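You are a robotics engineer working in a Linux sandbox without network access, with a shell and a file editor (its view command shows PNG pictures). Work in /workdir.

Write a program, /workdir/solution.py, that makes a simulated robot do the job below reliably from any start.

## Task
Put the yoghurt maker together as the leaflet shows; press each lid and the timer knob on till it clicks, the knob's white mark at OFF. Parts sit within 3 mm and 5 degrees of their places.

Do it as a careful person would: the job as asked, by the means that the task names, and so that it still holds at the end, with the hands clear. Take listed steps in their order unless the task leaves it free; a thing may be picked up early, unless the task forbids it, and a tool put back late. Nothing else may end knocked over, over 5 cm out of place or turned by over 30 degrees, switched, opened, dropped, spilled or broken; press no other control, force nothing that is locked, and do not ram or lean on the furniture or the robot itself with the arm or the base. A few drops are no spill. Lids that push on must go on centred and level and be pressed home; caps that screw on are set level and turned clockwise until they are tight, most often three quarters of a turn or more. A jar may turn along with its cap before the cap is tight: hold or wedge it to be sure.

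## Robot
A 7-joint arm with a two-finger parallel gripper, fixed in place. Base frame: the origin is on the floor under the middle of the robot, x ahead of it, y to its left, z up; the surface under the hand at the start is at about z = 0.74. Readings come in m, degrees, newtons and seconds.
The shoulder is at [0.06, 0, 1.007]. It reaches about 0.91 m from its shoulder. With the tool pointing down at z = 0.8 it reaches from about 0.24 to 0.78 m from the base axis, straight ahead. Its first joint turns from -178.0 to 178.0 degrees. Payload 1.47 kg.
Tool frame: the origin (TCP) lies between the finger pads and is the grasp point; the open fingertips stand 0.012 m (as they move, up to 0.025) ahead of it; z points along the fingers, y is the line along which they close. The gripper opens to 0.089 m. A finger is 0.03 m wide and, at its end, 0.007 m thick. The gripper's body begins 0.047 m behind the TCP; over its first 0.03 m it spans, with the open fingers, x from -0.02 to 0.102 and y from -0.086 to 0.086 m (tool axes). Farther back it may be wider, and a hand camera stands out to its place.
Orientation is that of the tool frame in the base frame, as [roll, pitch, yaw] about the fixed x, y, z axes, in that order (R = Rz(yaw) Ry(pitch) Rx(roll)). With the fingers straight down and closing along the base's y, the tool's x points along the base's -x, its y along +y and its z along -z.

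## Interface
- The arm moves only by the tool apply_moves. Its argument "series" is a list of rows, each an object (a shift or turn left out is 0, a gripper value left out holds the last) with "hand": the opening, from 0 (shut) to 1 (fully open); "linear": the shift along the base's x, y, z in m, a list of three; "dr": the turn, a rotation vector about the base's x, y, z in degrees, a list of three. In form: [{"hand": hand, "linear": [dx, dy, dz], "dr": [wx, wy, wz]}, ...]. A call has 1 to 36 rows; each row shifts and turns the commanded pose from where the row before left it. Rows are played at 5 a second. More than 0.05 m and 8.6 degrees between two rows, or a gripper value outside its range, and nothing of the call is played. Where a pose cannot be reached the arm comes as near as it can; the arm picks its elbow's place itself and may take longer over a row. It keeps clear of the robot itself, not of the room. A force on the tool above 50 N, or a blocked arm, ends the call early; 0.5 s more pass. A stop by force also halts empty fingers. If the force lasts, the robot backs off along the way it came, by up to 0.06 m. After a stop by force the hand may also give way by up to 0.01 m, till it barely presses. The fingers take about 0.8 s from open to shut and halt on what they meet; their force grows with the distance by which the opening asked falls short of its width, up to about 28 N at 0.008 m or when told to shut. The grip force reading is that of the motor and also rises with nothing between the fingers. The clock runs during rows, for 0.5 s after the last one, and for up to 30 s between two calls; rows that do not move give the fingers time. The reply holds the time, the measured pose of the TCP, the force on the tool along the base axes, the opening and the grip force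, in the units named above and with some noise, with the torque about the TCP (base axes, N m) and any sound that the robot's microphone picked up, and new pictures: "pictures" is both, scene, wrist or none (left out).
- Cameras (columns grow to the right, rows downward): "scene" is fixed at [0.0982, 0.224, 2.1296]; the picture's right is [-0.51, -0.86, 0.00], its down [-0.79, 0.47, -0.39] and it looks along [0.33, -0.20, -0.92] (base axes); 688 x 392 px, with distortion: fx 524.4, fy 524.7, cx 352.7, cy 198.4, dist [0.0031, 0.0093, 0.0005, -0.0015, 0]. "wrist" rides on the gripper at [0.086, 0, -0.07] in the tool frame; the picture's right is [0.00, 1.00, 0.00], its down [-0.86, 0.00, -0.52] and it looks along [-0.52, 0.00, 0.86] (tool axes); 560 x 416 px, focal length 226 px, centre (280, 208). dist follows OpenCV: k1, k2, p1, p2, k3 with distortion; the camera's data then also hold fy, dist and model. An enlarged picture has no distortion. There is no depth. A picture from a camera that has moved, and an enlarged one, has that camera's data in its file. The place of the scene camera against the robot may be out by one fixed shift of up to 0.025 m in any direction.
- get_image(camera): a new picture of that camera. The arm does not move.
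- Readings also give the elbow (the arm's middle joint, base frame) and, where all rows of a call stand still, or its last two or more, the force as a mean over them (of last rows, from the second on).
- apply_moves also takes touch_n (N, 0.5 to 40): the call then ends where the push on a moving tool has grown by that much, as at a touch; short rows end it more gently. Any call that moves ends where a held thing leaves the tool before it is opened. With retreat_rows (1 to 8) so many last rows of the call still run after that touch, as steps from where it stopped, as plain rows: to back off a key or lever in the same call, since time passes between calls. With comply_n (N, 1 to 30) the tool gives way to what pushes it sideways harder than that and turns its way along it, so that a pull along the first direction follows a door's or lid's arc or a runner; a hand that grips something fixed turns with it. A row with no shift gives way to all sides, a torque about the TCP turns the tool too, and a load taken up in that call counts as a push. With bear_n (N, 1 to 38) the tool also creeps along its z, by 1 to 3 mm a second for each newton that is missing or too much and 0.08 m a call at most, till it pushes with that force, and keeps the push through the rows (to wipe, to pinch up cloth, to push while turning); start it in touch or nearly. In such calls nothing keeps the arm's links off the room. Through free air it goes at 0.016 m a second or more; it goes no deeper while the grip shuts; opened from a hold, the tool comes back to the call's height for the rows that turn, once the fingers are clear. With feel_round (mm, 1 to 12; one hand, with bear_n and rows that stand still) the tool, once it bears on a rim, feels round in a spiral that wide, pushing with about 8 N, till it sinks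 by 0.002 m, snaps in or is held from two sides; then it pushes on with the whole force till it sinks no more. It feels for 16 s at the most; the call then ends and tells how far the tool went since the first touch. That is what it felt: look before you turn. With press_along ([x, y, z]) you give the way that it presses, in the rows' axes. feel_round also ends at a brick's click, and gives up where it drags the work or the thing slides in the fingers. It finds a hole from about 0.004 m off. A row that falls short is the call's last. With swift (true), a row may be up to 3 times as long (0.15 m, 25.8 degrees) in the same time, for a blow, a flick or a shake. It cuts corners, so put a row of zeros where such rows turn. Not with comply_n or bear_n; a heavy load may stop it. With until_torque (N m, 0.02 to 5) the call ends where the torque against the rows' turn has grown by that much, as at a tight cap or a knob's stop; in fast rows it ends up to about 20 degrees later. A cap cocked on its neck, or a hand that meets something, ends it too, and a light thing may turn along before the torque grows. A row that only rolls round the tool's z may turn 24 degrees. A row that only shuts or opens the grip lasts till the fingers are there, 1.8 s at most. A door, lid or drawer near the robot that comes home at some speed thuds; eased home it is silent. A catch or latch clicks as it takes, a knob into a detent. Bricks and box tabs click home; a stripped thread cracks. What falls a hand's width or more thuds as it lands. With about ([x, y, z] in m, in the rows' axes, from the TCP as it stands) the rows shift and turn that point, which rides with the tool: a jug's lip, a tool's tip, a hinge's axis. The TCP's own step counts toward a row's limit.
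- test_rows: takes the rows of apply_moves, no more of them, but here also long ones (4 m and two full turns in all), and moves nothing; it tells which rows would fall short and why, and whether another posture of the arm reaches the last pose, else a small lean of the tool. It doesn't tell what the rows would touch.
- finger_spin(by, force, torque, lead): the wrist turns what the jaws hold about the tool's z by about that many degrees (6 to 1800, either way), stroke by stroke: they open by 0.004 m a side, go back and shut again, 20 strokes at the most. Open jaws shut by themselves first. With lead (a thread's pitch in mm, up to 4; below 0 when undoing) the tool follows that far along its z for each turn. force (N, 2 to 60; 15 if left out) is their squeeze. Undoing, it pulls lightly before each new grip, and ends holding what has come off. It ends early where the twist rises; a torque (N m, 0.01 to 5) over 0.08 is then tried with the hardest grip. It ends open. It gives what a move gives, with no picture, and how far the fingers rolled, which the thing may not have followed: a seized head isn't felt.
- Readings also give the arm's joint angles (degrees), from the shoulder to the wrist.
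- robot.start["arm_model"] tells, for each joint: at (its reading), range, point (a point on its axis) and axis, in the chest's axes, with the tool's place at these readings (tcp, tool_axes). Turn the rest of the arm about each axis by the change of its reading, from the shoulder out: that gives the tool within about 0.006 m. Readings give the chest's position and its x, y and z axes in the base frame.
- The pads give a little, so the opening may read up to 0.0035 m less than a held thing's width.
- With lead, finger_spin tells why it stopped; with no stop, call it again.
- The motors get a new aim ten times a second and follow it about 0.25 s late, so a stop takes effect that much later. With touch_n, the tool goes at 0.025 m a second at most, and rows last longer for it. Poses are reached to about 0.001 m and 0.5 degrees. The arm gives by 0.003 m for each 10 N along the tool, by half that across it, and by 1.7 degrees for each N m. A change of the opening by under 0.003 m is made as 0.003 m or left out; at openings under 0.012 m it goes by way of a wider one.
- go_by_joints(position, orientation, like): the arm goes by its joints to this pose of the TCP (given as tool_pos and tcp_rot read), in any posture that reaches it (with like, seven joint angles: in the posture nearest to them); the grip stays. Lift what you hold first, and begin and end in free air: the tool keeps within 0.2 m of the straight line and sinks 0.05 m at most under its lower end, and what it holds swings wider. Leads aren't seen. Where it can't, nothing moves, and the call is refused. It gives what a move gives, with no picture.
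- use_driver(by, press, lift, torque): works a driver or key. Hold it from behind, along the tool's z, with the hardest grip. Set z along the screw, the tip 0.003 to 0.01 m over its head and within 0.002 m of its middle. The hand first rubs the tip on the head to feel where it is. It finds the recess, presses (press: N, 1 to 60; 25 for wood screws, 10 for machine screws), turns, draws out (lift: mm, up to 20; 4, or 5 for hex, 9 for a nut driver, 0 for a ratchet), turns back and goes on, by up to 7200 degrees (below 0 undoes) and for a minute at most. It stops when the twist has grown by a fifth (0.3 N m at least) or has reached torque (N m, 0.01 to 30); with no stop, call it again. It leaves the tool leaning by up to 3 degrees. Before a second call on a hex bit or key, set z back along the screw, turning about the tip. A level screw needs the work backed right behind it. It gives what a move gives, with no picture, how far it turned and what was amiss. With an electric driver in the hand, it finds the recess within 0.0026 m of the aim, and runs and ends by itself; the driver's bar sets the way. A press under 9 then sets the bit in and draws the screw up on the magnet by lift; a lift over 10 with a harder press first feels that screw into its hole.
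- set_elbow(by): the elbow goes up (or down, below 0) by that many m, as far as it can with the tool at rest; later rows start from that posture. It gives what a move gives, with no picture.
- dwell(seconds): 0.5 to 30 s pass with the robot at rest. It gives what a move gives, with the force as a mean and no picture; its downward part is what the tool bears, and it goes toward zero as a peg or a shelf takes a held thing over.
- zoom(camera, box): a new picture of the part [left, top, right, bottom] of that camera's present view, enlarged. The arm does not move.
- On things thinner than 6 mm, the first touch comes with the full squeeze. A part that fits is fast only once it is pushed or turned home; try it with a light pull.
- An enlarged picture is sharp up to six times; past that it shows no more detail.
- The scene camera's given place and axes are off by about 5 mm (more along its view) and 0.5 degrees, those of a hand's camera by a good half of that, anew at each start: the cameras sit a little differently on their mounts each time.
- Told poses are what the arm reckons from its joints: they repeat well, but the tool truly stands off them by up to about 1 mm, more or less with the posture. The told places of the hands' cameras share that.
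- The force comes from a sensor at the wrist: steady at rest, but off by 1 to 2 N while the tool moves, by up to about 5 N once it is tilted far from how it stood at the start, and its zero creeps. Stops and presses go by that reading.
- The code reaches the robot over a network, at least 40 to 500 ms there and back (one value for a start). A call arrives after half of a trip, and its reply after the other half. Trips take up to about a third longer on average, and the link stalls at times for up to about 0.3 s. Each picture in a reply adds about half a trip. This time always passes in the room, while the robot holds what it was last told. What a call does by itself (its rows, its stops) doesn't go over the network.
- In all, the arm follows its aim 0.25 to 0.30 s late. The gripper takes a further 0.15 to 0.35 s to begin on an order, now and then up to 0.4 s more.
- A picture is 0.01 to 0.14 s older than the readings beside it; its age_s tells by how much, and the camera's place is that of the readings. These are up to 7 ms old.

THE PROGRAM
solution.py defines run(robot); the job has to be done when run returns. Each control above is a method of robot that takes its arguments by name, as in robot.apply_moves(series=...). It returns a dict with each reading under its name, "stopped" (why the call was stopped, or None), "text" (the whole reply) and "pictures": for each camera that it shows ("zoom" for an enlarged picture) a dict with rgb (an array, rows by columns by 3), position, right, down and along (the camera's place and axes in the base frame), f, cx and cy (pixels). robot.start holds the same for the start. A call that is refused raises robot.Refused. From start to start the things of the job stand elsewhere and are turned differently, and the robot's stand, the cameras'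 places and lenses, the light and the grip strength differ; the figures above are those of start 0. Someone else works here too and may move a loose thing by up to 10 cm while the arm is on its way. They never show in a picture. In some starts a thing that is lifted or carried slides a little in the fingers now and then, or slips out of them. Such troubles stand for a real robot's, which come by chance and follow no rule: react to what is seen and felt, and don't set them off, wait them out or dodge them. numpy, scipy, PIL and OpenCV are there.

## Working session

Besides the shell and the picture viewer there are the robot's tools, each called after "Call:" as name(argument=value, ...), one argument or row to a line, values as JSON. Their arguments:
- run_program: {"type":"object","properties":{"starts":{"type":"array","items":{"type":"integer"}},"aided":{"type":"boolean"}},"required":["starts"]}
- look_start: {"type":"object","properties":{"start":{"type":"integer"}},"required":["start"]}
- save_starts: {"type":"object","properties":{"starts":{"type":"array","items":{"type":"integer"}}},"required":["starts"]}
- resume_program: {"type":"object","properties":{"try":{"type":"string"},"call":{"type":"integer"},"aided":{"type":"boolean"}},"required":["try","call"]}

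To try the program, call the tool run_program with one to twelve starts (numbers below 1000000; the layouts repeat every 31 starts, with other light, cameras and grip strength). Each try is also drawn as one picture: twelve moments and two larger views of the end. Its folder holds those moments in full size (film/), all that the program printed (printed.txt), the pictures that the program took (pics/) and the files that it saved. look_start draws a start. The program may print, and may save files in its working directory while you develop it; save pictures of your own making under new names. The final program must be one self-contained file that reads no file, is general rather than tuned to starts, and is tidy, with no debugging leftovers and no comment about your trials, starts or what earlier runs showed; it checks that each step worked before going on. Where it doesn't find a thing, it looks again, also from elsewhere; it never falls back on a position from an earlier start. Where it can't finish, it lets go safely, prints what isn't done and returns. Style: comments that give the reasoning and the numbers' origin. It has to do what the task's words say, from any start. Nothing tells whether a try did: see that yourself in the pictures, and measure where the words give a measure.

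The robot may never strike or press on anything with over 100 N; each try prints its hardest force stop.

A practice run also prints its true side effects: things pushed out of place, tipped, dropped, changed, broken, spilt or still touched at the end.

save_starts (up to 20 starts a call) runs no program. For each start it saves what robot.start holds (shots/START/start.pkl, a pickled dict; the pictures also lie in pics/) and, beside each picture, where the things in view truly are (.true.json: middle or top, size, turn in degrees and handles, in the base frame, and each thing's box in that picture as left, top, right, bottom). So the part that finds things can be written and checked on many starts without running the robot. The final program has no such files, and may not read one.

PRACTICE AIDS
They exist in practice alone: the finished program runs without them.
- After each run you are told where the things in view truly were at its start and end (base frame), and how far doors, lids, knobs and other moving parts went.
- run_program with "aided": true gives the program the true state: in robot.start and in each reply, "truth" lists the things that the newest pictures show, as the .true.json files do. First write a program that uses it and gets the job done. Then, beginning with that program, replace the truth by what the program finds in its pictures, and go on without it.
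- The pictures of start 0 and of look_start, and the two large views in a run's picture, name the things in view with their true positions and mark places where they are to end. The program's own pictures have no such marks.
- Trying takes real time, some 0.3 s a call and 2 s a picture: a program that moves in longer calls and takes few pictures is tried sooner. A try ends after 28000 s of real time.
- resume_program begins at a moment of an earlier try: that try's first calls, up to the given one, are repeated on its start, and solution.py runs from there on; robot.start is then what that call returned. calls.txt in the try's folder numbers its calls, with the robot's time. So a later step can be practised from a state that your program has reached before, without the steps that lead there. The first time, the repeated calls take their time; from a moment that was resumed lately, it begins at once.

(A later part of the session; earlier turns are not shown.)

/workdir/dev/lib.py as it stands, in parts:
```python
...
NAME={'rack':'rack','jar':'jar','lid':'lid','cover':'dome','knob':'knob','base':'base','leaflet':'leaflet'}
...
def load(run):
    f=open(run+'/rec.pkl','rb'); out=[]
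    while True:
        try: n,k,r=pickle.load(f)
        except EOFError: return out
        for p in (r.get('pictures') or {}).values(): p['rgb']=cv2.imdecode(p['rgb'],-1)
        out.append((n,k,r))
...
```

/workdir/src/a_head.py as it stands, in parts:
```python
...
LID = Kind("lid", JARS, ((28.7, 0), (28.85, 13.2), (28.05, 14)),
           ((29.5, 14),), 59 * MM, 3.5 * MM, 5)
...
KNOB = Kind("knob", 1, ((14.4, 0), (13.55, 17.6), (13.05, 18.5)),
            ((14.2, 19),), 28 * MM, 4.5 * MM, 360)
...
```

```bash
cd /workdir && cat src/e_job.py
```

```text
# ------------------------------------------------------------------ the job

# The base as the survey finds it, then the task's figures for a hand camera's mount.
CALIBRATION_SPREAD = [10 * MM, 10 * MM, 5 * MM, 3] + [3 * MM] * 3 + [0.4] * 3
# Where the survey looks from: (x, y, height over the table, twist, tilt).
SURVEYS = ([(0.47, -0.32, 0.38, 0, 22), (0.50, 0.0, 0.38, 0, 22), (0.47, 0.32, 0.38, 0, 22)],
           [(0.50, -0.42, 0.33, -70, 10), (0.40, -0.15, 0.36, 0, 12), (0.62, 0.0, 0.33, 0, 20),
            (0.40, 0.15, 0.36, 0, 12), (0.50, 0.42, 0.33, 70, 10)])
# Per part, in mm over its seat: where it pauses for the last look (clear of what
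# it could catch on), and how far short of the seat a touch still means "in".
ENTRY = {RACK: (25, 8), JAR: (32, 10), LID: (18, 4), DOME: (20, 4), KNOB: (20, 4)}
# Lids and jars have no room for a steep hand; the knob goes on beside the dome.
STEEPEST = {RACK: 60, JAR: 20, LID: 20, DOME: 60, KNOB: 40}
PRESS_LIMIT = 46.0      # push fits take up to 45 N; the robot stops at 50


class Job:
    def __init__(self, robot):
        self.arm = Arm(robot)
        self.lens = robot.start["pictures"]["wrist"]
        self.mount = np.zeros(6)
        self.table = TABLE_GUESS
        self.table_colour = None
        self.base = None
        self.leaflet = None
        self.top_view = None
        self.loose = []         # (kind, pose) of what stands on the table
        self.fitted = []        # (kind, pose in the base's frame) of what is in place
        self.holding = None     # the kind of part in the fingers,
        self.held = None        # its pose in the tool's frame,
        self.seen_held = None   # and that pose as the last free fit gave it
        self.undone = []

    # -------------------------------------------------------------- looking

    def wide_view(self):
        return Picture(self.arm.photo(), self.mount, self.arm.gap, self.table_colour)

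    def close_view(self, point, radius):
        """An enlarged picture round a point; the camera is sharp up to six times."""
        size, focal = np.array(self.lens["rgb"].shape[1::-1]), self.lens["f"]
        seen = CAMERA_AXES @ (carry(np.linalg.inv(self.arm.pose), point) - CAMERA_PLACE - self.mount[:3])
        half = size / 2 * np.clip(focal * radius / seen[2] / (size[1] / 2), 1 / 6, 1)
        middle = np.clip([self.lens["cx"], self.lens["cy"]] + focal * seen[:2] / seen[2], half, size - half)
        data = self.arm.zoom(np.concatenate([middle - half, middle + half]))
        return Picture(data, self.mount, self.arm.gap, self.table_colour)

    def view_of(self, kind, pose, margin):
        """A picture filled by what is fitted of a part; pixels under 0.2 mm gain nothing."""
        radius, low, high = (RACK_RADIUS / MM, 0, 40) if kind is RACK else (
            kind.outline[1][0], kind.outline[0][1], kind.outline[-1][1])
        size = 1.25 * np.hypot(radius, (high - low) / 2) * MM + margin
        return self.close_view(carry(pose, UP * (low + high) / 2 * MM), max(size, 42 * MM))

    def views_round(self, point, radius):
        """Three enlarged pictures of a point: from its one side, from beyond it, from its other side."""
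        outward, pictures = turn(UP * bearing(point))[:, 0], []
        self.arm.opening = FULL_GAP
        for roll, least in ((-25, 15), (0, -5), (25, 15)):
            for tilt in range(least, 61, 5):
                pose = aimed_at(point, turn(outward * roll) @ hand_axes(bearing(point), tilt), 0.3)
                if self.arm.spare_reach(pose) > 15 * MM:
                    break
            self.arm.go(pose)
            pictures.append(self.close_view(point, radius))
        return pictures

    def calibrate(self, base, pictures):
        """Finds the camera's mount, the base and the table's height in one fit.

        Turning the hand shows the mount's sideways error, tilting it the error
        along the fingers, and the survey's wide steps its roll.
        """
        rim, views = carry(base, [0.025, 0, RIM_EDGE]), list(pictures)
        for twist, tilt in ((125, -5), (55, 22), (-55, -5), (-125, 5)):
            self.arm.go(self.arm.within_reach(aimed_at(rim, hand_axes(bearing(rim) + twist, tilt), 0.27)))
            views += [self.close_view(rim, 0.15), self.close_view(carry(base, SPINDLE), 0.05)]
        base, mount, support, words = fit_base(views, base, self.mount, CALIBRATION_SPREAD)
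        note("calibrate", base[:3, 3] / MM, yaw_of(base), mount[:3] / MM, mount[3:], support, words)
        if support < 0.5 or words < 8:
            raise Trouble("the base's rim and dial did not fit their model")
        self.base, self.mount, self.table = base, mount, base[2, 3]

    def survey(self, attempt):
        """Looks over the whole table; every other attempt does so from other places."""
        poses = [make_pose([x, y, self.table + height], hand_axes(bearing(np.array([x, y])) + twist, tilt))
                 for x, y, height, twist, tilt in SURVEYS[attempt % len(SURVEYS)]]
        if self.arm.pose[1, 3] > 0:
            poses.reverse()
        self.arm.rise(self.table + 0.34)
        self.arm.unfold(poses[0])
        self.arm.opening = FULL_GAP
        pictures = []
        for pose in poses:
            self.arm.go(pose)
            pictures.append(self.wide_view())
        if self.base is None:
            self.table_colour = np.median([p.table_colour for p in pictures], axis=0)
        if self.base is None:
            base = TopView(pictures, self.table).find_base()
            if base is None:
                raise Trouble("the base was not found")
            self.calibrate(base, pictures)
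        self.top_view = TopView(pictures, self.table)
        self.leaflet = self.top_view.find_leaflet(self.base)
        self.loose = [(kind, pose) for kind in KINDS
                      for pose in self.top_view.find(kind, kind.count - self.count(kind), self.base)]
        note("survey", [k.name for k, _ in self.loose], self.leaflet.ravel() if self.leaflet is not None else None)

    def locate(self, kind, guess, reach):
        """The exact pose of a part that stands upright near the guess, and the picture of it."""
        picture = self.view_of(kind, guess, reach)
        pose, support = fit_outline(picture, kind, guess, [reach, reach, 0, 0, 0, 5 * (kind is RACK)],
                                    reach=reach)
        note("locate", kind.name, (pose - guess)[:3, 3] / MM, support)
        keep(picture, kind, guess, pose)
        if support < 0.55:
            raise Trouble(f"the {kind.name} is not where it was seen")
        if kind is KNOB:
            pose = read_mark(picture, pose)
            if pose is None:
                raise Trouble("the knob's mark can't be read")
        return pose, picture

    def fit_held(self, picture):
        """Between flat pads a part can only slide along them and swing about the line between them."""
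        spread = [2 * MM, 0.3 * MM, 3 * MM, 0, 5, 3 * (self.holding is RACK)]
        pose, support = fit_outline(picture, self.holding, picture.tool @ self.seen_held,
                                    spread, picture.tool[:3, :3])
        keep(picture, self.holding, picture.tool @ self.seen_held, pose)
        return np.linalg.inv(picture.tool) @ pose, support

    def check_hold(self):
        """Follows the held part if it has moved in the fingers; returns the tool's pose."""
        kind = self.holding
        if self.arm.gap < kind.width - 5 * MM:
            raise Trouble(f"the {kind.name} has left the fingers")
        picture = self.view_of(kind, self.arm.pose @ self.held, 8 * MM)
        seen, support = self.fit_held(picture)
        note("hold", kind.name, (seen - self.seen_held)[:3, 3] / MM, turn_between(seen, self.seen_held), support, self.arm.gap / MM)
        audit(kind, picture.tool, self.held)
        if support > 0.85 and np.linalg.norm((seen - self.seen_held)[:3, 3]) > (3 if kind is DOME else 1) * MM:
            note("MOVED IN HAND")
            self.held, self.seen_held = seen @ np.linalg.inv(self.seen_held) @ self.held, seen
        return picture.tool

    def sight_base(self):
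        """Measures the base, and the rack in it, from where the hand is; returns the tool's pose.

        The arm's reckoning differs by a millimetre between postures, and the rack
        has as much play, so this is done just before each part goes in.
        """
        picture = self.close_view(carry(self.base, [0.015, 0, RIM_EDGE]), 0.135)
        if self.holding in (RACK, LID):
            picture.hide(self.holding, picture.tool @ self.held)
        for kind, pose in self.fitted:
            if kind is LID:
                picture.hide(kind, self.base @ pose)
        if self.holding is RACK and len(outline(picture, None, self.base)[0]) < 30:
            return picture.tool
        base, support = fit_outline(picture, None, self.base, [4 * MM, 4 * MM, 1 * MM, 0, 0, 0])
        note("base", (base - self.base)[:3, 3] / MM, support)
        keep(picture, None, self.base, base)
        if support < 0.5:
            raise Trouble("the base is not where it was seen")
        self.base = base
        if self.holding in (JAR, LID):
            guess = base @ self.fitted[0][1]
            rack, support = fit_outline(picture, RACK, guess, [2 * MM, 2 * MM, 0.5 * MM, 0, 0, 2], reach=3 * MM)
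            note("rack", (rack - guess)[:3, 3] / MM, wrap(yaw_of(rack) - yaw_of(guess)), support)
            if support < 0.5:
                raise Trouble("the rack is not where it was set")
            self.fitted[0] = RACK, np.linalg.inv(base) @ rack
        return picture.tool

    def sight_dial(self):
        """The same for the knob, from the words printed round the spindle."""
        picture = self.close_view(carry(self.base, SPINDLE), 0.05)
        if self.holding:
            picture.hide(self.holding, picture.tool @ self.held)
        base, _, _, words = fit_base([picture], self.base, self.mount,
                                     [4 * MM, 4 * MM, 0.3 * MM, 1] + [0] * 6, 6 * MM)
        note("dial", (carry(base, SPINDLE) - carry(self.base, SPINDLE)) / MM, yaw_of(base) - yaw_of(self.base), words)
        if words < 2:
            raise Trouble("the dial is not where it was seen")
        self.base = base
        return picture.tool

    # -------------------------------------------------------------- moving

    def count(self, kind):
        return sum(other is kind for other, _ in self.fitted)

    def room(self, *without):
        parts = self.loose + [(kind, self.base @ pose) for kind, pose in self.fitted]
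        return Room(self.base, self.leaflet,
                    [(kind, pose) for kind, pose in parts if not any(pose is other for other in without)])

    def safe_height(self):
        """For the fingertips, or the foot of what they carry."""
        return self.room().safe_height

    def travel(self, goal):
        """To a pose above the parts. Far out, the hand moves only radially, to miss the leaflet."""
        def pulled_in(pose):
            way = np.append(pose[:2, 3] - SHOULDER, 0)
            return shifted(pose, way * min(0, 0.62 / np.linalg.norm(way) - 1))

        if apart(self.arm.pose, goal) > 0.1:
            for far in (self.arm.pose, goal):
                if apart(far, pulled_in(far)) > 0.08:
                    self.arm.go(pulled_in(far))
        self.arm.go(goal)

    def lower(self, distance, step=5 * MM, force=5):
        """Straight down till a touch; tells whether the way was free. The noise is 1 to 2 N."""
        return self.arm.shift(-UP * distance, step, touch_n=force)

    def look_down_on(self, kind, part):
        for tilt in range(0, 61, 5):
            hover = shifted(grip_pose(kind, part, 0, tilt), UP * (self.safe_height() - self.table))
            if self.arm.spare_reach(hover) > 12 * MM:
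                break
        self.arm.opening = FULL_GAP
        self.travel(self.arm.within_reach(hover))
        return self.locate(kind, part, 15 * MM)[0]

    # -------------------------------------------------------------- handling

    def take(self, kind, part, hand):
        """Picks a part up, looking again on the way down in case it has been moved."""
        grip = np.linalg.inv(part) @ hand
        lift = self.safe_height() - part[2, 3]
        over = kind.height - kind.tips + 12 * MM
        self.arm.opening = kind.width + OPEN_TO_TAKE
        self.travel(shifted(hand, UP * lift))
        if not self.lower(lift - over):
            raise Trouble("the hand met something on its way down")
        pose, picture = self.locate(kind, part, 8 * MM)
        self.arm.nudge(picture.tool, shifted(pose @ grip, UP * over))
        if not self.lower(over):
            raise Trouble(f"the fingers landed on the {kind.name}")
        pose, picture = self.locate(kind, pose, 3 * MM)
        self.arm.grip(kind.width - 10 * MM)     # the full force comes at 8 mm
        if not -4 * MM < self.arm.gap - kind.width < 2 * MM:
            raise Trouble(f"the fingers did not close on the {kind.name}")
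        pose, picture = self.locate(kind, pose, 3 * MM)
        self.holding = kind
        self.held = self.seen_held = np.linalg.inv(picture.tool) @ pose
        note("held", (self.held - np.linalg.inv(grip))[:3, 3] / MM)
        self.seen_held = self.fit_held(picture)[0]
        self.loose = [(k, p) for k, p in self.loose if p is not part]
        if not self.arm.shift(UP * lift, 0.02):
            raise Trouble(f"lifting the {kind.name} failed ({self.arm.stopped})")
        self.check_hold()

    def hand_for(self, goal, height=0.0):
        return shifted(goal @ np.linalg.inv(self.held), UP * height)

    def foot_height(self):
        return (self.arm.pose @ self.held)[2, 3]

    def land(self, goal):
        """Lowers the held part till it touches; returns how far above the goal that was.

        The last stretch is slow, because a hard landing springs the arm outward.
        """
        if self.foot_height() - goal[2, 3] < 4 * MM or self.lower(self.foot_height() - goal[2, 3] - 3 * MM, 2 * MM, 4):
            self.lower(8 * MM, 0.7 * MM, 3)
        return self.foot_height() - goal[2, 3]

    def let_go(self):
        self.arm.grip(self.holding.width + OPEN_TO_LEAVE)
        self.holding = None

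    def set_down(self, goal):
        """Stands the held part on the table."""
        kind, lift = self.holding, self.safe_height() - goal[2, 3]
        self.travel(self.hand_for(goal, lift))
        self.arm.nudge(self.check_hold(), self.hand_for(goal, lift))
        if not self.lower(lift - 25 * MM) or self.land(goal) > 10 * MM:
            raise Trouble(f"something lies where the {kind.name} was to stand")
        self.let_go()
        self.loose.append((kind, goal))
        self.arm.shift(UP * lift, 0.02)

    def place_of(self, kind):
        """Where the next part of this kind belongs, in the base's frame; far holes come first."""
        if kind is RACK:
            return upright(UP * BOWL_FLOOR)
        if kind is DOME:
            return upright(UP * DOME_LEDGE)
        if kind is KNOB:
            return upright([SPINDLE[0], 0, KNOB_SEAT], OFF_BEARING)
        hole = hole_middles(self.fitted[0][1])[(2, 3, 1, 4, 0)[self.count(kind)]]
        return upright(hole + UP * LID_SEAT * (kind is LID))

    def set_in(self, spin):
        """Lowers the held part into its place, turned by `spin`, and lets go."""
        kind = self.holding
        entry, tolerance = np.array(ENTRY[kind]) * MM
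        sight = self.sight_dial if kind is KNOB else self.sight_base

        def goal():
            return self.base @ self.place_of(kind) @ spin

        lift = self.safe_height() - goal()[2, 3]
        self.travel(self.hand_for(goal(), lift))
        tool = self.check_hold()
        self.arm.nudge(tool if kind is RACK else sight(), self.hand_for(goal(), lift))   # a rack hides the rim
        if not self.lower(lift - entry):
            raise Trouble(f"the {kind.name} met something on its way down")
        tool = self.check_hold()
        self.arm.nudge(tool if kind is DOME else sight(), self.hand_for(goal(), entry))  # so does a low dome
        middle = self.arm.pose[:3, 3]
        # The fits have about 1 mm of play; if it catches on the edge, try round about.
        for offset in np.vstack([np.zeros(3), 1.3 * MM * circle(4), 2.6 * MM * circle(7)]):
            if offset.any():
                self.arm.shift(UP * 4 * MM)
                self.arm.shift((middle + offset - self.arm.pose[:3, 3]) * [1, 1, 0])
            short = self.land(goal())
            note("touch", offset / MM, (self.arm.pose @ self.held - goal())[:3, 3] / MM, self.arm.force)
            if short < tolerance:
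                break
        else:
            raise Trouble(f"the {kind.name} won't go in")
        self.check_hold()
        self.let_go()
        pose = goal()
        self.fitted.append((kind, self.place_of(kind)))
        if kind in (LID, KNOB) and not self.press_home(kind, pose):
            self.undone.append(f"a {kind.name} is on but has not clicked")
        self.arm.rise(self.safe_height() + 30 * MM, 0.02)

    def press_home(self, kind, pose):
        """Presses with the shut fingertips, since a held part slides in the fingers before it clicks."""
        top, yaw = carry(pose, UP * kind.height), yaw_of(self.arm.pose)
        for tilt in range(0, 21, 5):
            axes = hand_axes(yaw, tilt)
            hand = make_pose(top - axes @ [-13 * MM * (tilt > 0), 0, fingertip(0)], axes)
            if self.arm.spare_reach(shifted(hand, UP * 15 * MM)) > 6 * MM:
                break
        self.arm.shift(UP * (kind.height + 15 * MM), 0.015)
        self.arm.grip(0.0)
        self.arm.go(shifted(hand, UP * 15 * MM))
        self.lower(20 * MM, 2 * MM)
        note("tips", tilt, (self.arm.pose - hand)[:3, 3] / MM)
        clicks, pushed = self.arm.clicks, np.zeros(3)
        while self.arm.clicks == clicks and self.arm.force[2] < PRESS_LIMIT and pushed[2] > -0.04:
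            # The arm bends outward under load and would drag the work along, so
            # each step also yields to the sideways force.
            step = self.arm.force * [0.3 * MM, 0.3 * MM, 0] - UP * 2 * MM
            if not self.arm.shift(step, 1.2 * MM):
                break
            pushed += step
            note("press", (self.arm.pose - hand)[:3, 3] / MM, self.arm.force, self.arm.clicks - clicks)
        self.arm.shift(-pushed, 4 * MM)
        return self.arm.clicks > clicks

    # -------------------------------------------------------------- the steps

    def free_spots(self, kind, near, room):
        """Bare places on the table that an upright hand reaches, the roomiest and nearest first."""
        cells, margin = GRID[::7, ::7].reshape(-1, 2), self.top_view.margin[::7, ::7].ravel()
        distance = np.linalg.norm(cells - SHOULDER, axis=1)
        spots = [np.append(cell, self.table)
                 for cell in cells[(distance > 0.3) & (distance < 0.6) & (margin > kind.radius + 0.06)]]
        spots.sort(key=lambda spot: 0.05 * np.linalg.norm(spot - near[:3, 3])
                   - min(room.clearance(spot[None]) - kind.radius, 0.09))
        return spots[:40:8]

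    def move_aside(self, kind, part, room):
        """Stands a part where an upright hand can take it; tells whether a grip for that exists."""
        for spot in self.free_spots(kind, part, self.room()):
            # The knob is also turned to how it will sit, which the wrist can then always manage.
            goal = upright(spot, yaw_of(self.base) + OFF_BEARING)
            plan = plan_grip(self.arm, kind, part, goal, room, 65, 72 if kind is KNOB else 5)
            if plan:
                note("ASIDE", kind.name, part[:2, 3], spot[:2], lean_of(plan[0]), twist_of(plan[0]))
                self.take(kind, part, plan[0])
                self.set_down(plan[1])
                return True
        return False

    def fit_one(self, kind):
        """Fits the nearest loose part of this kind, or makes that possible."""
        parts = [pose for other, pose in self.loose if other is kind]
        if not parts:
            raise Trouble(f"no {kind.name} was found on the table")
        part = min(parts, key=lambda pose: np.linalg.norm(pose[:2, 3] - SHOULDER))
        part[:] = self.look_down_on(kind, part)
        goal = self.base @ self.place_of(kind)
        plan = plan_grip(self.arm, kind, part, goal, self.room(part), STEEPEST[kind], kind.period)
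        if plan:
            note("PLAN", kind.name, part[:2, 3], lean_of(plan[0]), twist_of(plan[0]))
            self.take(kind, part, plan[0])
            self.set_in(np.linalg.inv(goal) @ plan[1])
        elif not self.move_aside(kind, part, self.room(part)):
            neighbours = [(k, p) for k, p in self.loose if p is not part]
            for other, pose in sorted(neighbours, key=lambda n: apart(n[1], part) - n[0].radius)[:3]:
                pose[:] = self.look_down_on(other, pose)
                if self.move_aside(other, pose, self.room(pose)):
                    return
            raise Trouble(f"the hand can't get at the {kind.name}")

    def free_hand(self):
        """Backs away upward, and stands whatever is still held on the table."""
        if self.holding and self.arm.gap < self.holding.width - 5 * MM:
            self.holding = None
        if not self.holding:
            self.arm.grip(max(self.arm.opening, self.arm.gap + OPEN_TO_LEAVE))
            self.arm.rise(self.safe_height() + 30 * MM, 0.02)
            return
        self.arm.shift(UP * max(0, self.safe_height() - self.foot_height()), 0.02)
        self.check_hold()
        room, yaw = self.room(), yaw_of(np.linalg.inv(self.held))
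        goals = [upright(spot, bearing(spot) + twist - yaw)
                 for spot in self.free_spots(self.holding, self.arm.pose, room) for twist in (0, -60, 60)]
        self.set_down(max(goals, key=lambda goal: min(
            hand_clearance(self.arm, room, self.hand_for(goal), FULL_GAP), 20 * MM)))

    def assemble(self):
        for kind in KINDS:
            failures, fresh = 0, False
            while self.count(kind) < kind.count:
                try:
                    if not fresh:
                        if failures and self.base is not None:
                            self.free_hand()
                        self.survey(failures // 2)
                        fresh = True
                    self.fit_one(kind)
                except Trouble as why:
                    print("TROUBLE", why)
                    failures, fresh = failures + 1, False
                    if failures > 5:
                        return
        self.arm.rise(1.0)
        self.wide_view()
```

```bash
cd /workdir && cat dev/debug.py; echo ------; cat dev/x_run.py; echo ------; cat dev/x_drop.py; echo ------; cat dev/lib.py; echo ------; cat dev/t6.py; echo -----; cat dev/t5.py; echo ----; ls runs
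```

```text
# ---- dev only
import pickle as _pk, time as _tm
np.set_printoptions(precision=2,suppress=True,linewidth=200)
_NAME={'rack':'rack','jar':'jar','lid':'lid','cover':'dome','knob':'knob','base':'base','leaflet':'leaflet'}
class Rec:
    def __init__(s,r):
        s.r=r; s.start=r.start; s.Refused=r.Refused; s.n=0; s.truth=r.start.get('truth'); s.f=open('rec.pkl','wb'); s.log=open('log.txt','w'); s._save('start',{},r.start)
    def _save(s,name,k,rep):
        rep=dict(rep)
        if rep.get('pictures'): rep['pictures']={c:dict(p,rgb=cv2.imencode('.png',p['rgb'])[1]) for c,p in rep['pictures'].items()}
        _pk.dump((name,k,rep),s.f); s.f.flush()
    def __getattr__(s,name):
        f=getattr(s.r,name)
        def g(**k):
            s.n+=1; rep=f(**k); s._save(name,k,rep)
            if rep.get('truth'): s.truth=rep['truth']
            a={x:y for x,y in k.items() if x!='series'}
            if 'series' in k: a['n']=len(k['series']); a['d']=np.round(np.sum([r.get('linear',[0,0,0]) for r in k['series']],0)*1000,1).tolist(); a['h']=round(k['series'][-1].get('hand',-1)*88.8,1)
            extra=[l for l in rep['text'].split('\n') if not l.startswith(('t:','tool_pos','tcp_rot','wrist_force','moment','finger_gap','grip_force','joint','elbow','chest','truth'))]
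            if name in('zoom','get_image'): s.log.write(f'{s.n} {name}\n')
            else: s.log.write(f"{s.n} {name[:5]} {a} t={rep.get('t')} p={rep.get('tool_pos')} F={rep.get('wrist_force')} gap={rep.get('finger_gap')} q={np.round(rep.get('joint angles',[0])).astype(int).tolist()} {' / '.join(extra)[:300]}\n")
            s.log.flush(); return rep
        return g
_R=[None]
def note(*a): print(f'[{_R[0].n}]',*[round(float(x),2) if isinstance(x,(float,np.floating)) else x for x in a],flush=True)
def keep(picture,kind,guess,pose):
    _pk.dump((picture.tool,picture.gap,kind.name if kind else None,guess,pose,_R[0].n),_R[1]); _R[1].flush()
def audit(kind,tool,held):
    T=[t for t in (_R[0].truth or []) if _NAME.get(t['name'].split()[-1])==kind.name]
    if not T: return
    mid=carry(tool@held,UP*kind.height/2); t=min(T,key=lambda t:np.linalg.norm(mid-t['centre']))
    d=(np.array(t['centre'])-mid)*1000
    note('  truth' if np.linalg.norm(d)<2 and not t['tilt'] else '  TRUTH OFF',d@tool[:3,:3],t['tilt'])
------
def run(robot):
    import sys
    sys.stdout=open('out.txt','w')
    robot=Rec(robot); _R[:]=[robot,open('keep.pkl','wb')]; j=Job(robot)
    try: j.assemble()
    finally:
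        _pk.dump((j.base,j.mount,j.table_colour),open('cal.pkl','wb')); sys.stdout.flush()
------
def tr(names):
    for t in _R[0].truth:
        if any(n in t['name'] for n in names): note('   T',t['name'][:12],t['centre'],t['yaw'],t['tilt'])
def run(robot):
    import sys
    sys.stdout=open('out.txt','w')
    robot=Rec(robot); _R[:]=[robot,open('keep.pkl','wb')]; j=Job(robot)
    seed=int(abs(robot.start['tool_pos'][0])*1e4); rng=np.random.default_rng(seed)
    lids=robot.start['tool_pos'][1]>0
    def views(tag):
        j.views_round(carry(j.base,UP*0.07),0.16); note('VIEWS',tag,[(k.name,(p[:3,3]*1000).round(1).tolist()) for k,p in j.fitted][-1:])
        _pk.dump((_R[0].n,tag,j.base,[(k.name,p) for k,p in j.fitted]),vf); vf.flush()
    vf=open('views.pkl','wb')
    def normal(kind,n):
        for _ in range(n+3):
            if j.count(kind)>=n: return
            try: j.fit_one(kind)
            except Trouble as e:
                note('TROUBLE',e); j.free_hand(); views('natural'); tr([kind.name]); j.survey(0)
    def drop(kind):
        part=min([p for k,p in j.loose if k is kind],key=lambda p:np.linalg.norm(p[:2,3]-SHOULDER))
        part[:]=j.look_down_on(kind,part); goal=j.base@j.place_of(kind)
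        plan=plan_grip(j.arm,kind,part,goal,j.room(part),20,5)
        if not plan: return False
        j.take(kind,part,plan[0])
        off=(part[:3,3]-goal[:3,3])*[1,1,0]; off*=rng.choice([0.002,0.005,0.02,0.04,0.07,0.1])/np.linalg.norm(off)
        j.travel(shifted(j.hand_for(plan[1],j.safe_height()-goal[2,3]),off))
        j.arm.opening=FULL_GAP; j.arm.shift(-off/np.linalg.norm(off)*0.01*(np.linalg.norm(off)>0.01)+UP*1e-4); j.holding=None; j.arm.rest(3); j.arm.rise(1.0)
        note('DROP',kind.name,off*1000,goal[:3,3]); views('drop '+kind.name); tr(['glass'] if kind is JAR else ['lid']); return True
    try:
        j.survey(0); normal(RACK,1); j.survey(0)
        normal(JAR,5 if lids else int(rng.integers(0,3)))
        if lids: j.survey(0); normal(LID,int(rng.integers(0,3)))
        views('ref')
        for _ in range(3):
            try:
                if not drop(LID if lids else JAR): break
            except Trouble as e:
                note('TROUBLE',e); j.free_hand(); views('natural'); tr(['glass','lid']); j.survey(0)
        if lids:
            # a lid and the knob thrown on the table, for pictures of their undersides
            for kind in (LID,KNOB):
                ps=[p for k,p in j.loose if k is kind]
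                if not ps: continue
                part=min(ps,key=lambda p:np.linalg.norm(p[:2,3]-SHOULDER)); part[:]=j.look_down_on(kind,part)
                j.take(kind,part,grip_pose(kind,part,0,15)); spot=j.free_spots(kind,np.array(upright([0.55,-0.3,0.74])),j.room())[0]
                j.travel(make_pose(spot+UP*0.16,hand_axes(bearing(spot),20)))
                j.arm.play([(np.zeros(3),turn(UP*bearing(spot))@[0,-6,0])]*10)
                j.arm.play([(np.zeros(3),j.arm.pose[:3,2]*20)]*8)
                j.arm.grip(FULL_GAP); j.holding=None; j.arm.rest(3)
                j.arm.play([(np.zeros(3),-j.arm.pose[:3,2]*20)]*8); j.arm.go(make_pose(spot+UP*0.3,hand_axes(bearing(spot),10))); j.wide_view(); tr([kind.name])
                T=[t for t in _R[0].truth if kind.name in t['name']]; t=min(T,key=lambda t:np.linalg.norm(np.array(t['centre'])-spot))
                j.views_round(np.array(t['centre']),0.06); note('TABLEVIEWS',t)
    finally:
        _pk.dump((j.base,j.mount,j.table_colour),open('cal.pkl','wb')); sys.stdout.flush()
------
import json,glob,pickle,time,sys
for f in ('a_head','b_vision'): exec(compile(open(f'/workdir/src/{f}.py').read(),f,'exec'))
np.set_printoptions(precision=2,suppress=True,linewidth=200)
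def raw(f):
    f=f.replace('.png','').replace('.json','')
    d=json.load(open(f+'.json')); d={k:(np.array(v) if isinstance(v,list) else v) for k,v in d.items()}
    d['rgb']=cv2.imread(f+'.png')[:,:,::-1].copy(); return d
NAME={'rack':'rack','jar':'jar','lid':'lid','cover':'dome','knob':'knob','base':'base','leaflet':'leaflet'}
def truth(T):
    out={}
    for t in T:
        n=NAME.get(t['name'].split()[-1]); c=np.array(t['centre'],float); c[2]=t['foot_top_z'][0]
        if n=='base': a=np.radians(t['yaw']-90); c[:2]-=0.0272*np.array([np.cos(a),np.sin(a)])
        out.setdefault(n,[]).append(upright(c,t['yaw']-90))
    return out
def overlay(pic,kind,pose):
    im=pic.rgb.astype(np.uint8).copy(); pts,_=outline(pic,kind,pose)
    for p in pic.project(carry(pose,pts)): cv2.circle(im,(int(p[0]),int(p[1])),1,(255,0,0),-1)
    return im
MS=np.array([3*MM]*3+[0.4]*3)
def load(run):
    f=open(run+'/rec.pkl','rb'); out=[]
    while True:
        try: n,k,r=pickle.load(f)
        except EOFError: return out
        for p in (r.get('pictures') or {}).values(): p['rgb']=cv2.imdecode(p['rgb'],-1)
        out.append((n,k,r))
def alltruth(R):
    T={}
    for n,k,r in R:
        for name,ps in truth(r.get('truth') or []).items():
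            for p in ps:
                L=T.setdefault(name,[])
                if all(apart(p,q)>0.01 for q in L): L.append(p)
    return T
KN={k.name:k for k in KINDS}; KN[None]=None
class Run:
    def __init__(s,run):
        s.d=glob.glob(f'runs/{run}*')[0]; s.R=load(s.d); s.base,s.m,s.tc=pickle.load(open(s.d+'/cal.pkl','rb')); s.K={}
        f=open(s.d+'/keep.pkl','rb')
        while True:
            try: k=pickle.load(f); s.K[k[-1]]=k
            except EOFError: break
    def pic(s,n):
        gap=[x[2]['finger_gap'] for x in s.R[:n] if 'finger_gap' in x[2]][-1]
        return Picture(list(s.R[n][2]['pictures'].values())[0],s.m,gap,s.tc)
------
exec(open('dev/lib.py').read())
def rough(picture,pose):
    pts=np.concatenate([circle(40)*r*MM for r in (6,12,17,21,25)]); 
    l=picture.sample(picture.light,picture.project(carry(pose,pts+UP*14*MM)))
    x,y=pts[:,0]*40,pts[:,1]*40; A=np.stack([x*0+1,x,y,x*x,y*y,x*y],1)
    res=l-A@np.linalg.lstsq(A,l,rcond=None)[0]
    return round(float(res.std()),3)
out=[]
for run in ('010_start1','010_start2','010_start9','011_start3','011_start4','011_start6'):
    r=Run(run)
    for n,k in r.K.items():
        if k[2]=='lid' and r.R[n-1][2]['finger_gap']>0.085: out.append(rough(r.pic(n),k[4]))
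print('upright',out)
for run,n,kind in (('011_start6',311,LID),('011_start6',337,KNOB),('011_start4',336,KNOB)):
    r=Run(run); ps=[r.pic(i) for i in (n-4,n-2,n)]
    T=[t for t in r.R[n][2]['truth'] if NAME.get(t['name'].split()[-1])==kind.name]; t=min(T,key=lambda t:np.linalg.norm(np.array(t['centre'][:2])-[.5,-.3]))
    c=np.array(t['centre']); pose,sc=fit_solid(ps,kind,c-[.05,.05,0.005],c+.05)
    print(run,kind.name,sc,(carry(pose,UP*kind.height/2)-c)*1000,np.degrees(np.arccos(pose[2,2])),t['tilt'])
    rev=pose@make_pose(UP*kind.outline[-1][1]*MM,turn([180,0,0]))
    for p in ps:
        for q in (pose,rev):
            v=p.eye-q[:3,3]; f=v@q[:3,2]/np.linalg.norm(v)
            if f>0: print('   ',round(f,2),rough(p,q) if kind is LID else read_mark(p,q) is not None)
for run,ns in (('011_start4',(235,257)),('011_start6',(241,263)),('011_start3',(325,347))):
    r=Run(run); known=[]
    for n in ns:
        ps=[r.pic(i) for i in (n-4,n-2,n)]
        if run=='011_start3' and not known: known.append(upright([0.681,-0.016,0.833]))
        for p in ps:
            for k in known: p.hide(LID,k)
        pose,sc=fit_solid(ps,LID,r.base[:3,3]+[-.14,-.14,.04],r.base[:3,3]+[.14,.14,.15]); known.append(pose)
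        rev=pose@make_pose(UP*14*MM,turn([180,0,0])); o=[]
        for p in ps:
            for q in (pose,rev):
                v=p.eye-q[:3,3]; f=v@q[:3,2]/np.linalg.norm(v)
                if f>0: o.append((round(f,2),round(np.degrees(np.arccos(q[2,2]))),rough(p,q)))
        print(run,n,[tuple(map(float,x)) for x in o])
# base scores
for run,gs in (('010_start9',(4,48,405)),('010_start1',(3,431)),('010_start2',(3,519)),('011_start13',(3,)),('011_start8',(3,))):
    r=Run(run)
    for g in gs:
        tv=TopView([r.pic(i) for i in (g,g+2,g+4)],r.base[2,3]); w=tv.layer('white',RIM_EDGE); t=tv.layer('table',RIM_EDGE)
        A,B,C=tv.mean(w,0.095,0.108),tv.mean(t,0.114,0.13),1-tv.mean(t,0,0.095); S=A*B*C
        o=[]
        for p in tv.peaks(S,0.1,0.15,2):
            i=tuple(np.round((p[:2]-GRID[0,0])/CELL).astype(int)); o.append((p[:2].round(2),np.array([A[i],B[i],C[i],S[i]])))
        print(run,g,o)
-----
exec(open('dev/lib.py').read())
ims=[]
for run in sys.argv[1:]:
    r=Run('011_start'+run); f=open(r.d+'/views.pkl','rb'); known=[]; last=None
    while True:
        try: n,tag,base,fitted=pickle.load(f)
        except EOFError: break
        if tag=='natural': continue
        kind=LID if int(run) in (3,4,6) else JAR
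        ps=[r.pic(i) for i in (n-4,n-2,n)]
        for p in ps:
            for k,pose in [(KN[k],base@q) for k,q in fitted]+known:
                if k is kind: p.hide(k,pose)
        t0=time.time(); pose,sc=fit_solid(ps,kind,base[:3,3]+[-.14,-.14,.04],base[:3,3]+[.14,.14,.15]); t0=time.time()-t0
        mid=carry(pose,UP*kind.height/2); T=[t for t in r.R[n][2]['truth'] if NAME.get(t['name'].split()[-1])==kind.name]
        t=min(T,key=lambda t:np.linalg.norm(mid-t['centre']))
        print(run,n,tag,round(float(sc),2),(mid-t['centre'])*1000,round(np.degrees(np.arccos(pose[2,2]))),t['tilt'],round(t0,1))
        if tag!='ref':
            known.append((kind,pose))
            q=r.pic(n-2); ims.append(overlay(q,kind,pose)[20:380,100:460])
c=6; ims+=[ims[0]*0]*(-len(ims)%c)
M=np.vstack([np.hstack(ims[i:i+c]) for i in range(0,len(ims),c)])[:,:,::-1]; cv2.imwrite('v/a.png',cv2.resize(M,None,fx=.65,fy=.65,interpolation=cv2.INTER_AREA))
----
002_start0
003_start0
004_start3
005_start0
005_start1
005_start11
005_start13
005_start14
005_start15
005_start2
005_start4
005_start5
005_start6
005_start8
005_start9
006_start7
007_start7
008_start7
009_start7
010_start0
010_start1
010_start2
010_start9
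011_start12
011_start13
011_start3
011_start4
011_start5
011_start6
011_start8
```

```bash
cd /workdir && python3 - <<'E'
s=open('dev/t6.py').read()
s=s.replace("""for run,n,kind in (('011_start6',311,LID),('011_start6',337,KNOB),('011_start4',336,KNOB)):""","""for run,n,kind,c in (('011_start6',311,LID,(0.489,-0.325,0.75)),('011_start6',337,KNOB,(0.538,-0.335,0.754)),('011_start4',336,KNOB,(0.567,-0.279,0.749))):""")
s=s.replace("""    T=[t for t in r.R[n][2]['truth'] if NAME.get(t['name'].split()[-1])==kind.name]; t=min(T,key=lambda t:np.linalg.norm(np.array(t['centre'][:2])-[.5,-.3]))
    c=np.array(t['centre']);""","""    t={'tilt':0}; c=np.array(c);""")
open('dev/t6.py','w').write(s)
E
python3 dev/t6.py; cat dev/pics.py; cat dev/show.py
```

```text
upright [0.045, 0.045, 0.049, 0.039, 0.041, 0.043, 0.045, 0.049, 0.046, 0.031, 0.032, 0.044, 0.046, 0.047, 0.047, 0.042, 0.038, 0.043, 0.045, 0.045, 0.048, 0.039, 0.05, 0.046, 0.047, 0.047, 0.054, 0.046, 0.047, 0.044]
011_start6 lid 0.9507153070409854 [-0.64 -1.78 -2.78] 4.41968396225848 0
    0.9 0.302
    0.95 0.203
    0.92 0.146
011_start6 knob 0.681655284572779 [-3.33 -0.65  0.75] 102.13271237457319 0
    0.17 True
    0.11 True
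    0.47 True
011_start4 knob 0.49126538467211334 [-1.49 -0.12  5.36] 75.23497120046837 0
    0.19 False
    0.17 False
    0.25 True
011_start4 235 [(0.77, 11.0, 0.023), (0.96, 11.0, 0.037), (0.93, 11.0, 0.019)]
011_start4 257 [(0.26, 91.0, 0.048), (0.36, 89.0, 0.469), (0.44, 89.0, 0.459)]
011_start6 241 [(0.91, 6.0, 0.066), (0.83, 6.0, 0.057), (0.8, 6.0, 0.037)]
011_start6 263 [(0.64, 79.0, 0.328), (0.13, 79.0, 0.194), (0.22, 101.0, 0.053)]
011_start3 325 [(0.25, 73.0, 0.118), (0.67, 73.0, 0.25), (0.85, 73.0, 0.113)]
011_start3 347 [(0.12, 81.0, 0.098), (0.5, 81.0, 0.23), (0.17, 81.0, 0.115)]
010_start9 4 [(array([0.68, 0.03]), array([1.  , 0.62, 1.  , 0.62], dtype=float32)), (array([ 0.89, -0.1 ]), array([0.73, 0.71, 1.  , 0.52], dtype=float32))]
010_start9 48 [(array([ 0.89, -0.1 ]), array([0.71, 0.69, 0.99, 0.49], dtype=float32)), (array([0.68, 0.03]), array([0.79, 0.62, 1.  , 0.49], dtype=float32))]
010_start9 405 [(array([ 0.89, -0.1 ]), array([0.7 , 0.71, 0.99, 0.49], dtype=float32)), (array([0.87, 0.14]), array([0.67, 0.6 , 0.97, 0.39], dtype=float32))]
010_start1 3 [(array([ 0.66, -0.05]), array([1.  , 0.77, 1.  , 0.77], dtype=float32)), (array([0.89, 0.1 ]), array([0.82, 0.67, 1.  , 0.55], dtype=float32))]
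010_start1 431 [(array([0.89, 0.1 ]), array([0.83, 0.66, 1.  , 0.55], dtype=float32)), (array([ 0.88, -0.14]), array([0.72, 0.66, 0.99, 0.47], dtype=float32))]
010_start2 3 [(array([0.63, 0.03]), array([0.99, 0.77, 1.  , 0.77], dtype=float32)), (array([ 0.88, -0.12]), array([0.76, 0.72, 1.  , 0.55], dtype=float32))]
010_start2 519 [(array([0.88, 0.13]), array([0.74, 0.75, 0.99, 0.55], dtype=float32)), (array([ 0.88, -0.12]), array([0.72, 0.71, 0.99, 0.51], dtype=float32))]
# usage: pics.py cols width run:n run:n ...
exec(open('dev/lib.py').read())
C={}; ims=[]
for a in sys.argv[3:]:
    run,n=a.split(':'); n=int(n)
    if run not in C: C[run]=load('runs/'+run)
    im=list(C[run][n][2]['pictures'].values())[0]['rgb'].copy(); cv2.putText(im,a[4:],(3,14),0,.5,(255,0,0),1); ims.append(im)
c=int(sys.argv[1]); ims+=[ims[0]*0]*(-len(ims)%c)
M=np.vstack([np.hstack(ims[i:i+c]) for i in range(0,len(ims),c)])[:,:,::-1]
w=int(sys.argv[2]); M=cv2.resize(M,None,fx=w/M.shape[1],fy=w/M.shape[1],interpolation=cv2.INTER_AREA)
cv2.imwrite('v/a.png',M)
# usage: show.py run cols n1 n2 ... ; overlays kept fits (guess blue, fit red)
exec(open('dev/lib.py').read())
run=sys.argv[1]; R=load(glob.glob(f'runs/{run}*')[0]); d=glob.glob(f'runs/{run}*')[0]
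base,m,tc=pickle.load(open(d+'/cal.pkl','rb')); K={}
f=open(d+'/keep.pkl','rb')
while True:
    try: k=pickle.load(f); K[k[-1]]=k
    except EOFError: break
KN={k.name:k for k in KINDS}; KN[None]=None
ims=[]
for n in map(int,sys.argv[3:]):
    r=R[n][2]; gap=[x[2]['finger_gap'] for x in R[:n] if 'finger_gap' in x[2]][-1]
    p=Picture(list(r['pictures'].values())[0],m,gap,tc); im=p.rgb.astype(np.uint8).copy()
    if n in K:
        for pose,col in ((K[n][3],(0,0,255)),(K[n][4],(255,0,0))):
            pts,_=outline(p,KN[K[n][2]],pose)
            for q in p.project(carry(pose,pts))[::2]: cv2.circle(im,(int(q[0]),int(q[1])),1,col,-1)
    cv2.putText(im,str(n),(3,14),0,.5,(255,0,0),1); ims.append(im)
c=int(sys.argv[2]); ims+=[ims[0]*0]*(-len(ims)%c)
M=np.vstack([np.hstack(ims[i:i+c]) for i in range(0,len(ims),c)])[:,:,::-1]
if M.shape[1]>1400: M=cv2.resize(M,None,fx=1400/M.shape[1],fy=1400/M.shape[1],interpolation=cv2.INTER_AREA)
cv2.imwrite('v/a.png',M)Traceback (most recent call last):
  File "/workdir/dev/t6.py", line 41, in <module>
    tv=TopView([r.pic(i) for i in (g,g+2,g+4)],r.base[2,3]); w=tv.layer('white',RIM_EDGE); t=tv.layer('table',RIM_EDGE)
                ~~~~~^^^
  File "<string>", line 46, in pic
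IndexError: list index out of range
```

View /workdir/start0/pics/000_scene.png

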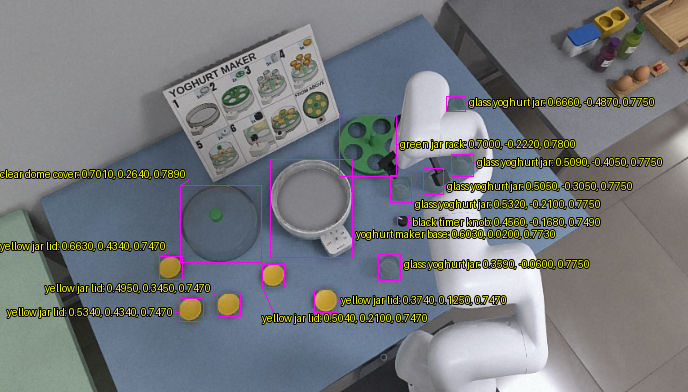

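```bash
cd /workdir && python3 dev/pics.py 3 1200 011_start6:307 011_start6:309 011_start6:311 011_start6:333 011_start6:335 011_start6:337 011_start4:332 011_start4:334 011_start4:336; tail -30 runs/010_start9/out.txt
```

```text
[551] hold knob [ 0.    0.02 -0.02] [-0.    0.09  0.  ] 0.97 28.1
[551]   truth [ 0.96 -0.43  0.28] 0
[553] hold knob [-0.13  0.04  0.33] [-0.    0.83  0.  ] 0.61 28.1
[553]   truth [ 0.75  0.1  -0.05] 0
[561] locate knob [ 0.36 -0.37  0.  ] 0.93
[561] ASIDE knob [ 0.38 -0.15] [ 0.3  -0.23] 0.0 -20.0
[564] locate knob [-0.35  0.56 -0.  ] 0.98
[567] locate knob [-0.26 -0.24 -0.  ] 0.91
[569] locate knob [ 0.04  0.05 -0.  ] 0.81
[569] held [-0.37  0.15  0.24]
[571] hold knob [-0.    0.02 -0.02] [-0.    0.08 -0.  ] 0.81 28.1
[571]   truth [ 0.37 -0.19  0.44] 0
[573] hold knob [-0.07  0.01  0.27] [-0.    0.91 -0.  ] 0.58 28.1
[573]   truth [ 0.08 -0.5   0.99] 0
TROUBLE something lies where the knob was to stand
[585] survey ['knob'] [ 0.8  -0.05  0.79  0.13]
[587] locate knob [-0.51  0.88  0.  ] 0.46
TROUBLE the knob is not where it was seen
[600] survey ['knob'] [ 0.83 -0.19  0.84  0.23]
[602] locate knob [-0.05  0.54  0.  ] 0.47
TROUBLE the knob is not where it was seen
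[615] survey ['knob'] [ 0.84 -0.19  0.83  0.23]
[617] locate knob [-0.13  0.79  0.  ] 0.45
TROUBLE the knob is not where it was seen
[626] survey ['knob'] [ 0.8  -0.05  0.8   0.13]
[628] locate knob [-0.26  0.89  0.  ] 0.45
TROUBLE the knob is not where it was seen
[637] survey ['knob'] [ 0.8  -0.05  0.8   0.13]
[639] locate knob [0.26 1.34 0.  ] 0.46
TROUBLE the knob is not where it was seen
```

View /workdir/v/a.png

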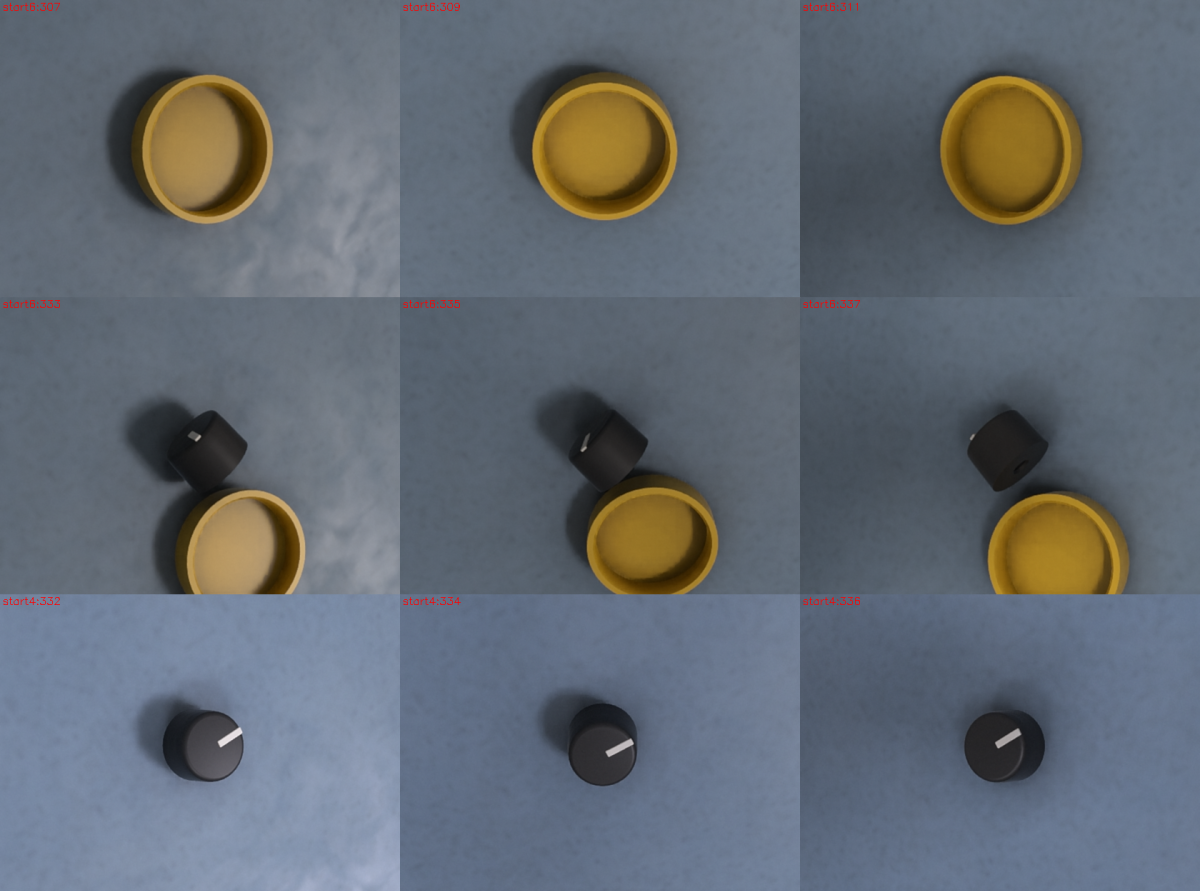

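```bash
cd /workdir && cp -r src src_v1 && python3 -c "import scipy,numpy,cv2;print(scipy.__version__,numpy.__version__,cv2.__version__)" && grep -h "locate" runs/010_*/out.txt runs/011_*/out.txt | awk '{print $3,$NF}' | sort | awk '{a[$1]=a[$1]" "$2} END{for(k in a) print k,a[k]}' | cut -c1-420; python3 dev/pics.py 2 1100 010_start1:431 010_start1:433 010_start9:405 010_start9:407; python3 - <<'E'
import pickle
s=pickle.load(open('/workdir/shots/0/start.pkl','rb')); m=s['arm_model']
for k,v in m.items(): print(k,v)
E
```

```text
1.16.1 2.3.5 4.12.0
jar  0.09 0.1 0.1 0.11 0.14 0.17 0.2 0.2 0.21 0.21 0.24 0.26 0.26 0.26 0.34 0.36 0.36 0.65 0.66 0.66 0.69 0.74 0.74 0.76 0.76 0.77 0.77 0.77 0.77 0.78 0.82 0.82 0.83 0.84 0.84 0.84 0.84 0.84 0.84 0.84 0.84 0.85 0.85 0.85 0.85 0.85 0.86 0.86 0.86 0.86 0.86 0.86 0.86 0.86 0.86 0.86 0.86 0.86 0.87 0.87 0.87 0.87 0.88 0.88 0.88 0.88 0.88 0.88 0.88 0.88 0.88 0.88 0.88 0.89 0.89 0.89 0.89 0.89 0.89 0.89 0.89 0.89 0.89 0.89
lid  0.61 0.62 0.66 0.69 0.72 0.74 0.74 0.76 0.76 0.88 0.89 0.89 0.9 0.9 0.9 0.91 0.92 0.92 0.93 0.93 0.93 0.93 0.93 0.93 0.93 0.94 0.94 0.94 0.94 0.94 0.94 0.94 0.94 0.94 0.94 0.94 0.94 0.94 0.94 0.95 0.95 0.95 0.95 0.95 0.95 0.95 0.95 0.95 0.95 0.95 0.95 0.95 0.95 0.95 0.95 0.95 0.96 0.96 0.96 0.96 0.96 0.96 0.96 0.96 0.96 0.96 0.96 0.96 0.96 0.96 0.96 0.96 0.96 0.97 0.97 0.97 0.97 0.97 0.97 0.97 0.97 0.97 0.97 0.9
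knob  0.45 0.45 0.46 0.46 0.47 0.68 0.73 0.75 0.81 0.82 0.82 0.83 0.84 0.86 0.86 0.86 0.88 0.89 0.91 0.91 0.91 0.93 0.93 0.94 0.97 0.97 0.97 0.97 0.97 0.98 0.99 0.99 1.0
dome  0.62 0.75 0.77 0.81 0.89 0.92 0.95 0.99 0.99 0.99 0.99 1.0 1.0 1.0 1.0 1.0 1.0 1.0 1.0 1.0 1.0 1.0 1.0 1.0
rack  0.14 0.15 0.94 0.96 0.96 0.96 0.96 0.96 0.96 0.96 0.96 0.96 0.96 0.96 0.96 0.96 0.96 0.96 0.96 0.97 0.97 0.97 0.97 0.97 0.97 0.97 0.97 0.97 0.98 0.98 0.99 0.99 0.99 1.0 1.0 1.0 1.0 1.0 1.0 1.0 1.0 1.0 1.0 1.0 1.0 1.0 1.0 1.0 1.0 1.0 1.0 1.0
at [-57.58, -7.97, 33.2, 103.96, 4.49, 82.84, 154.8]
range [[-175.0, 175.0], [-116.0, 118.0], [-175.0, 175.0], [-3.0, 181.0], [-175.0, 175.0], [-95.0, 178.0], [-175.0, 175.0]]
point [[0.06, 0.0, 0.0], [0.06, 0.0, 0.0], [0.0382, 0.0343, 0.2902], [0.0858, 0.013, 0.2963], [0.4046, -0.1304, 0.3296], [0.4046, -0.1304, 0.3296], [0.4733, -0.1626, 0.2325]]
axis [[0.0, 0.0, 1.0], [0.8442, 0.5361, 0.0], [-0.0743, 0.117, 0.9903], [0.4156, 0.9064, -0.0759], [0.8976, -0.4222, -0.1264], [0.4258, 0.9048, 0.0018], [-0.0009, 0.0024, -1.0]]
slides [False, False, False, False, False, False, False]
tcp [0.4732, -0.1622, 0.0827]
tool_axes [[-1.0, 0.0, 0.0009], [0.0, 1.0, 0.0024], [-0.0009, 0.0024, -1.0]]
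```

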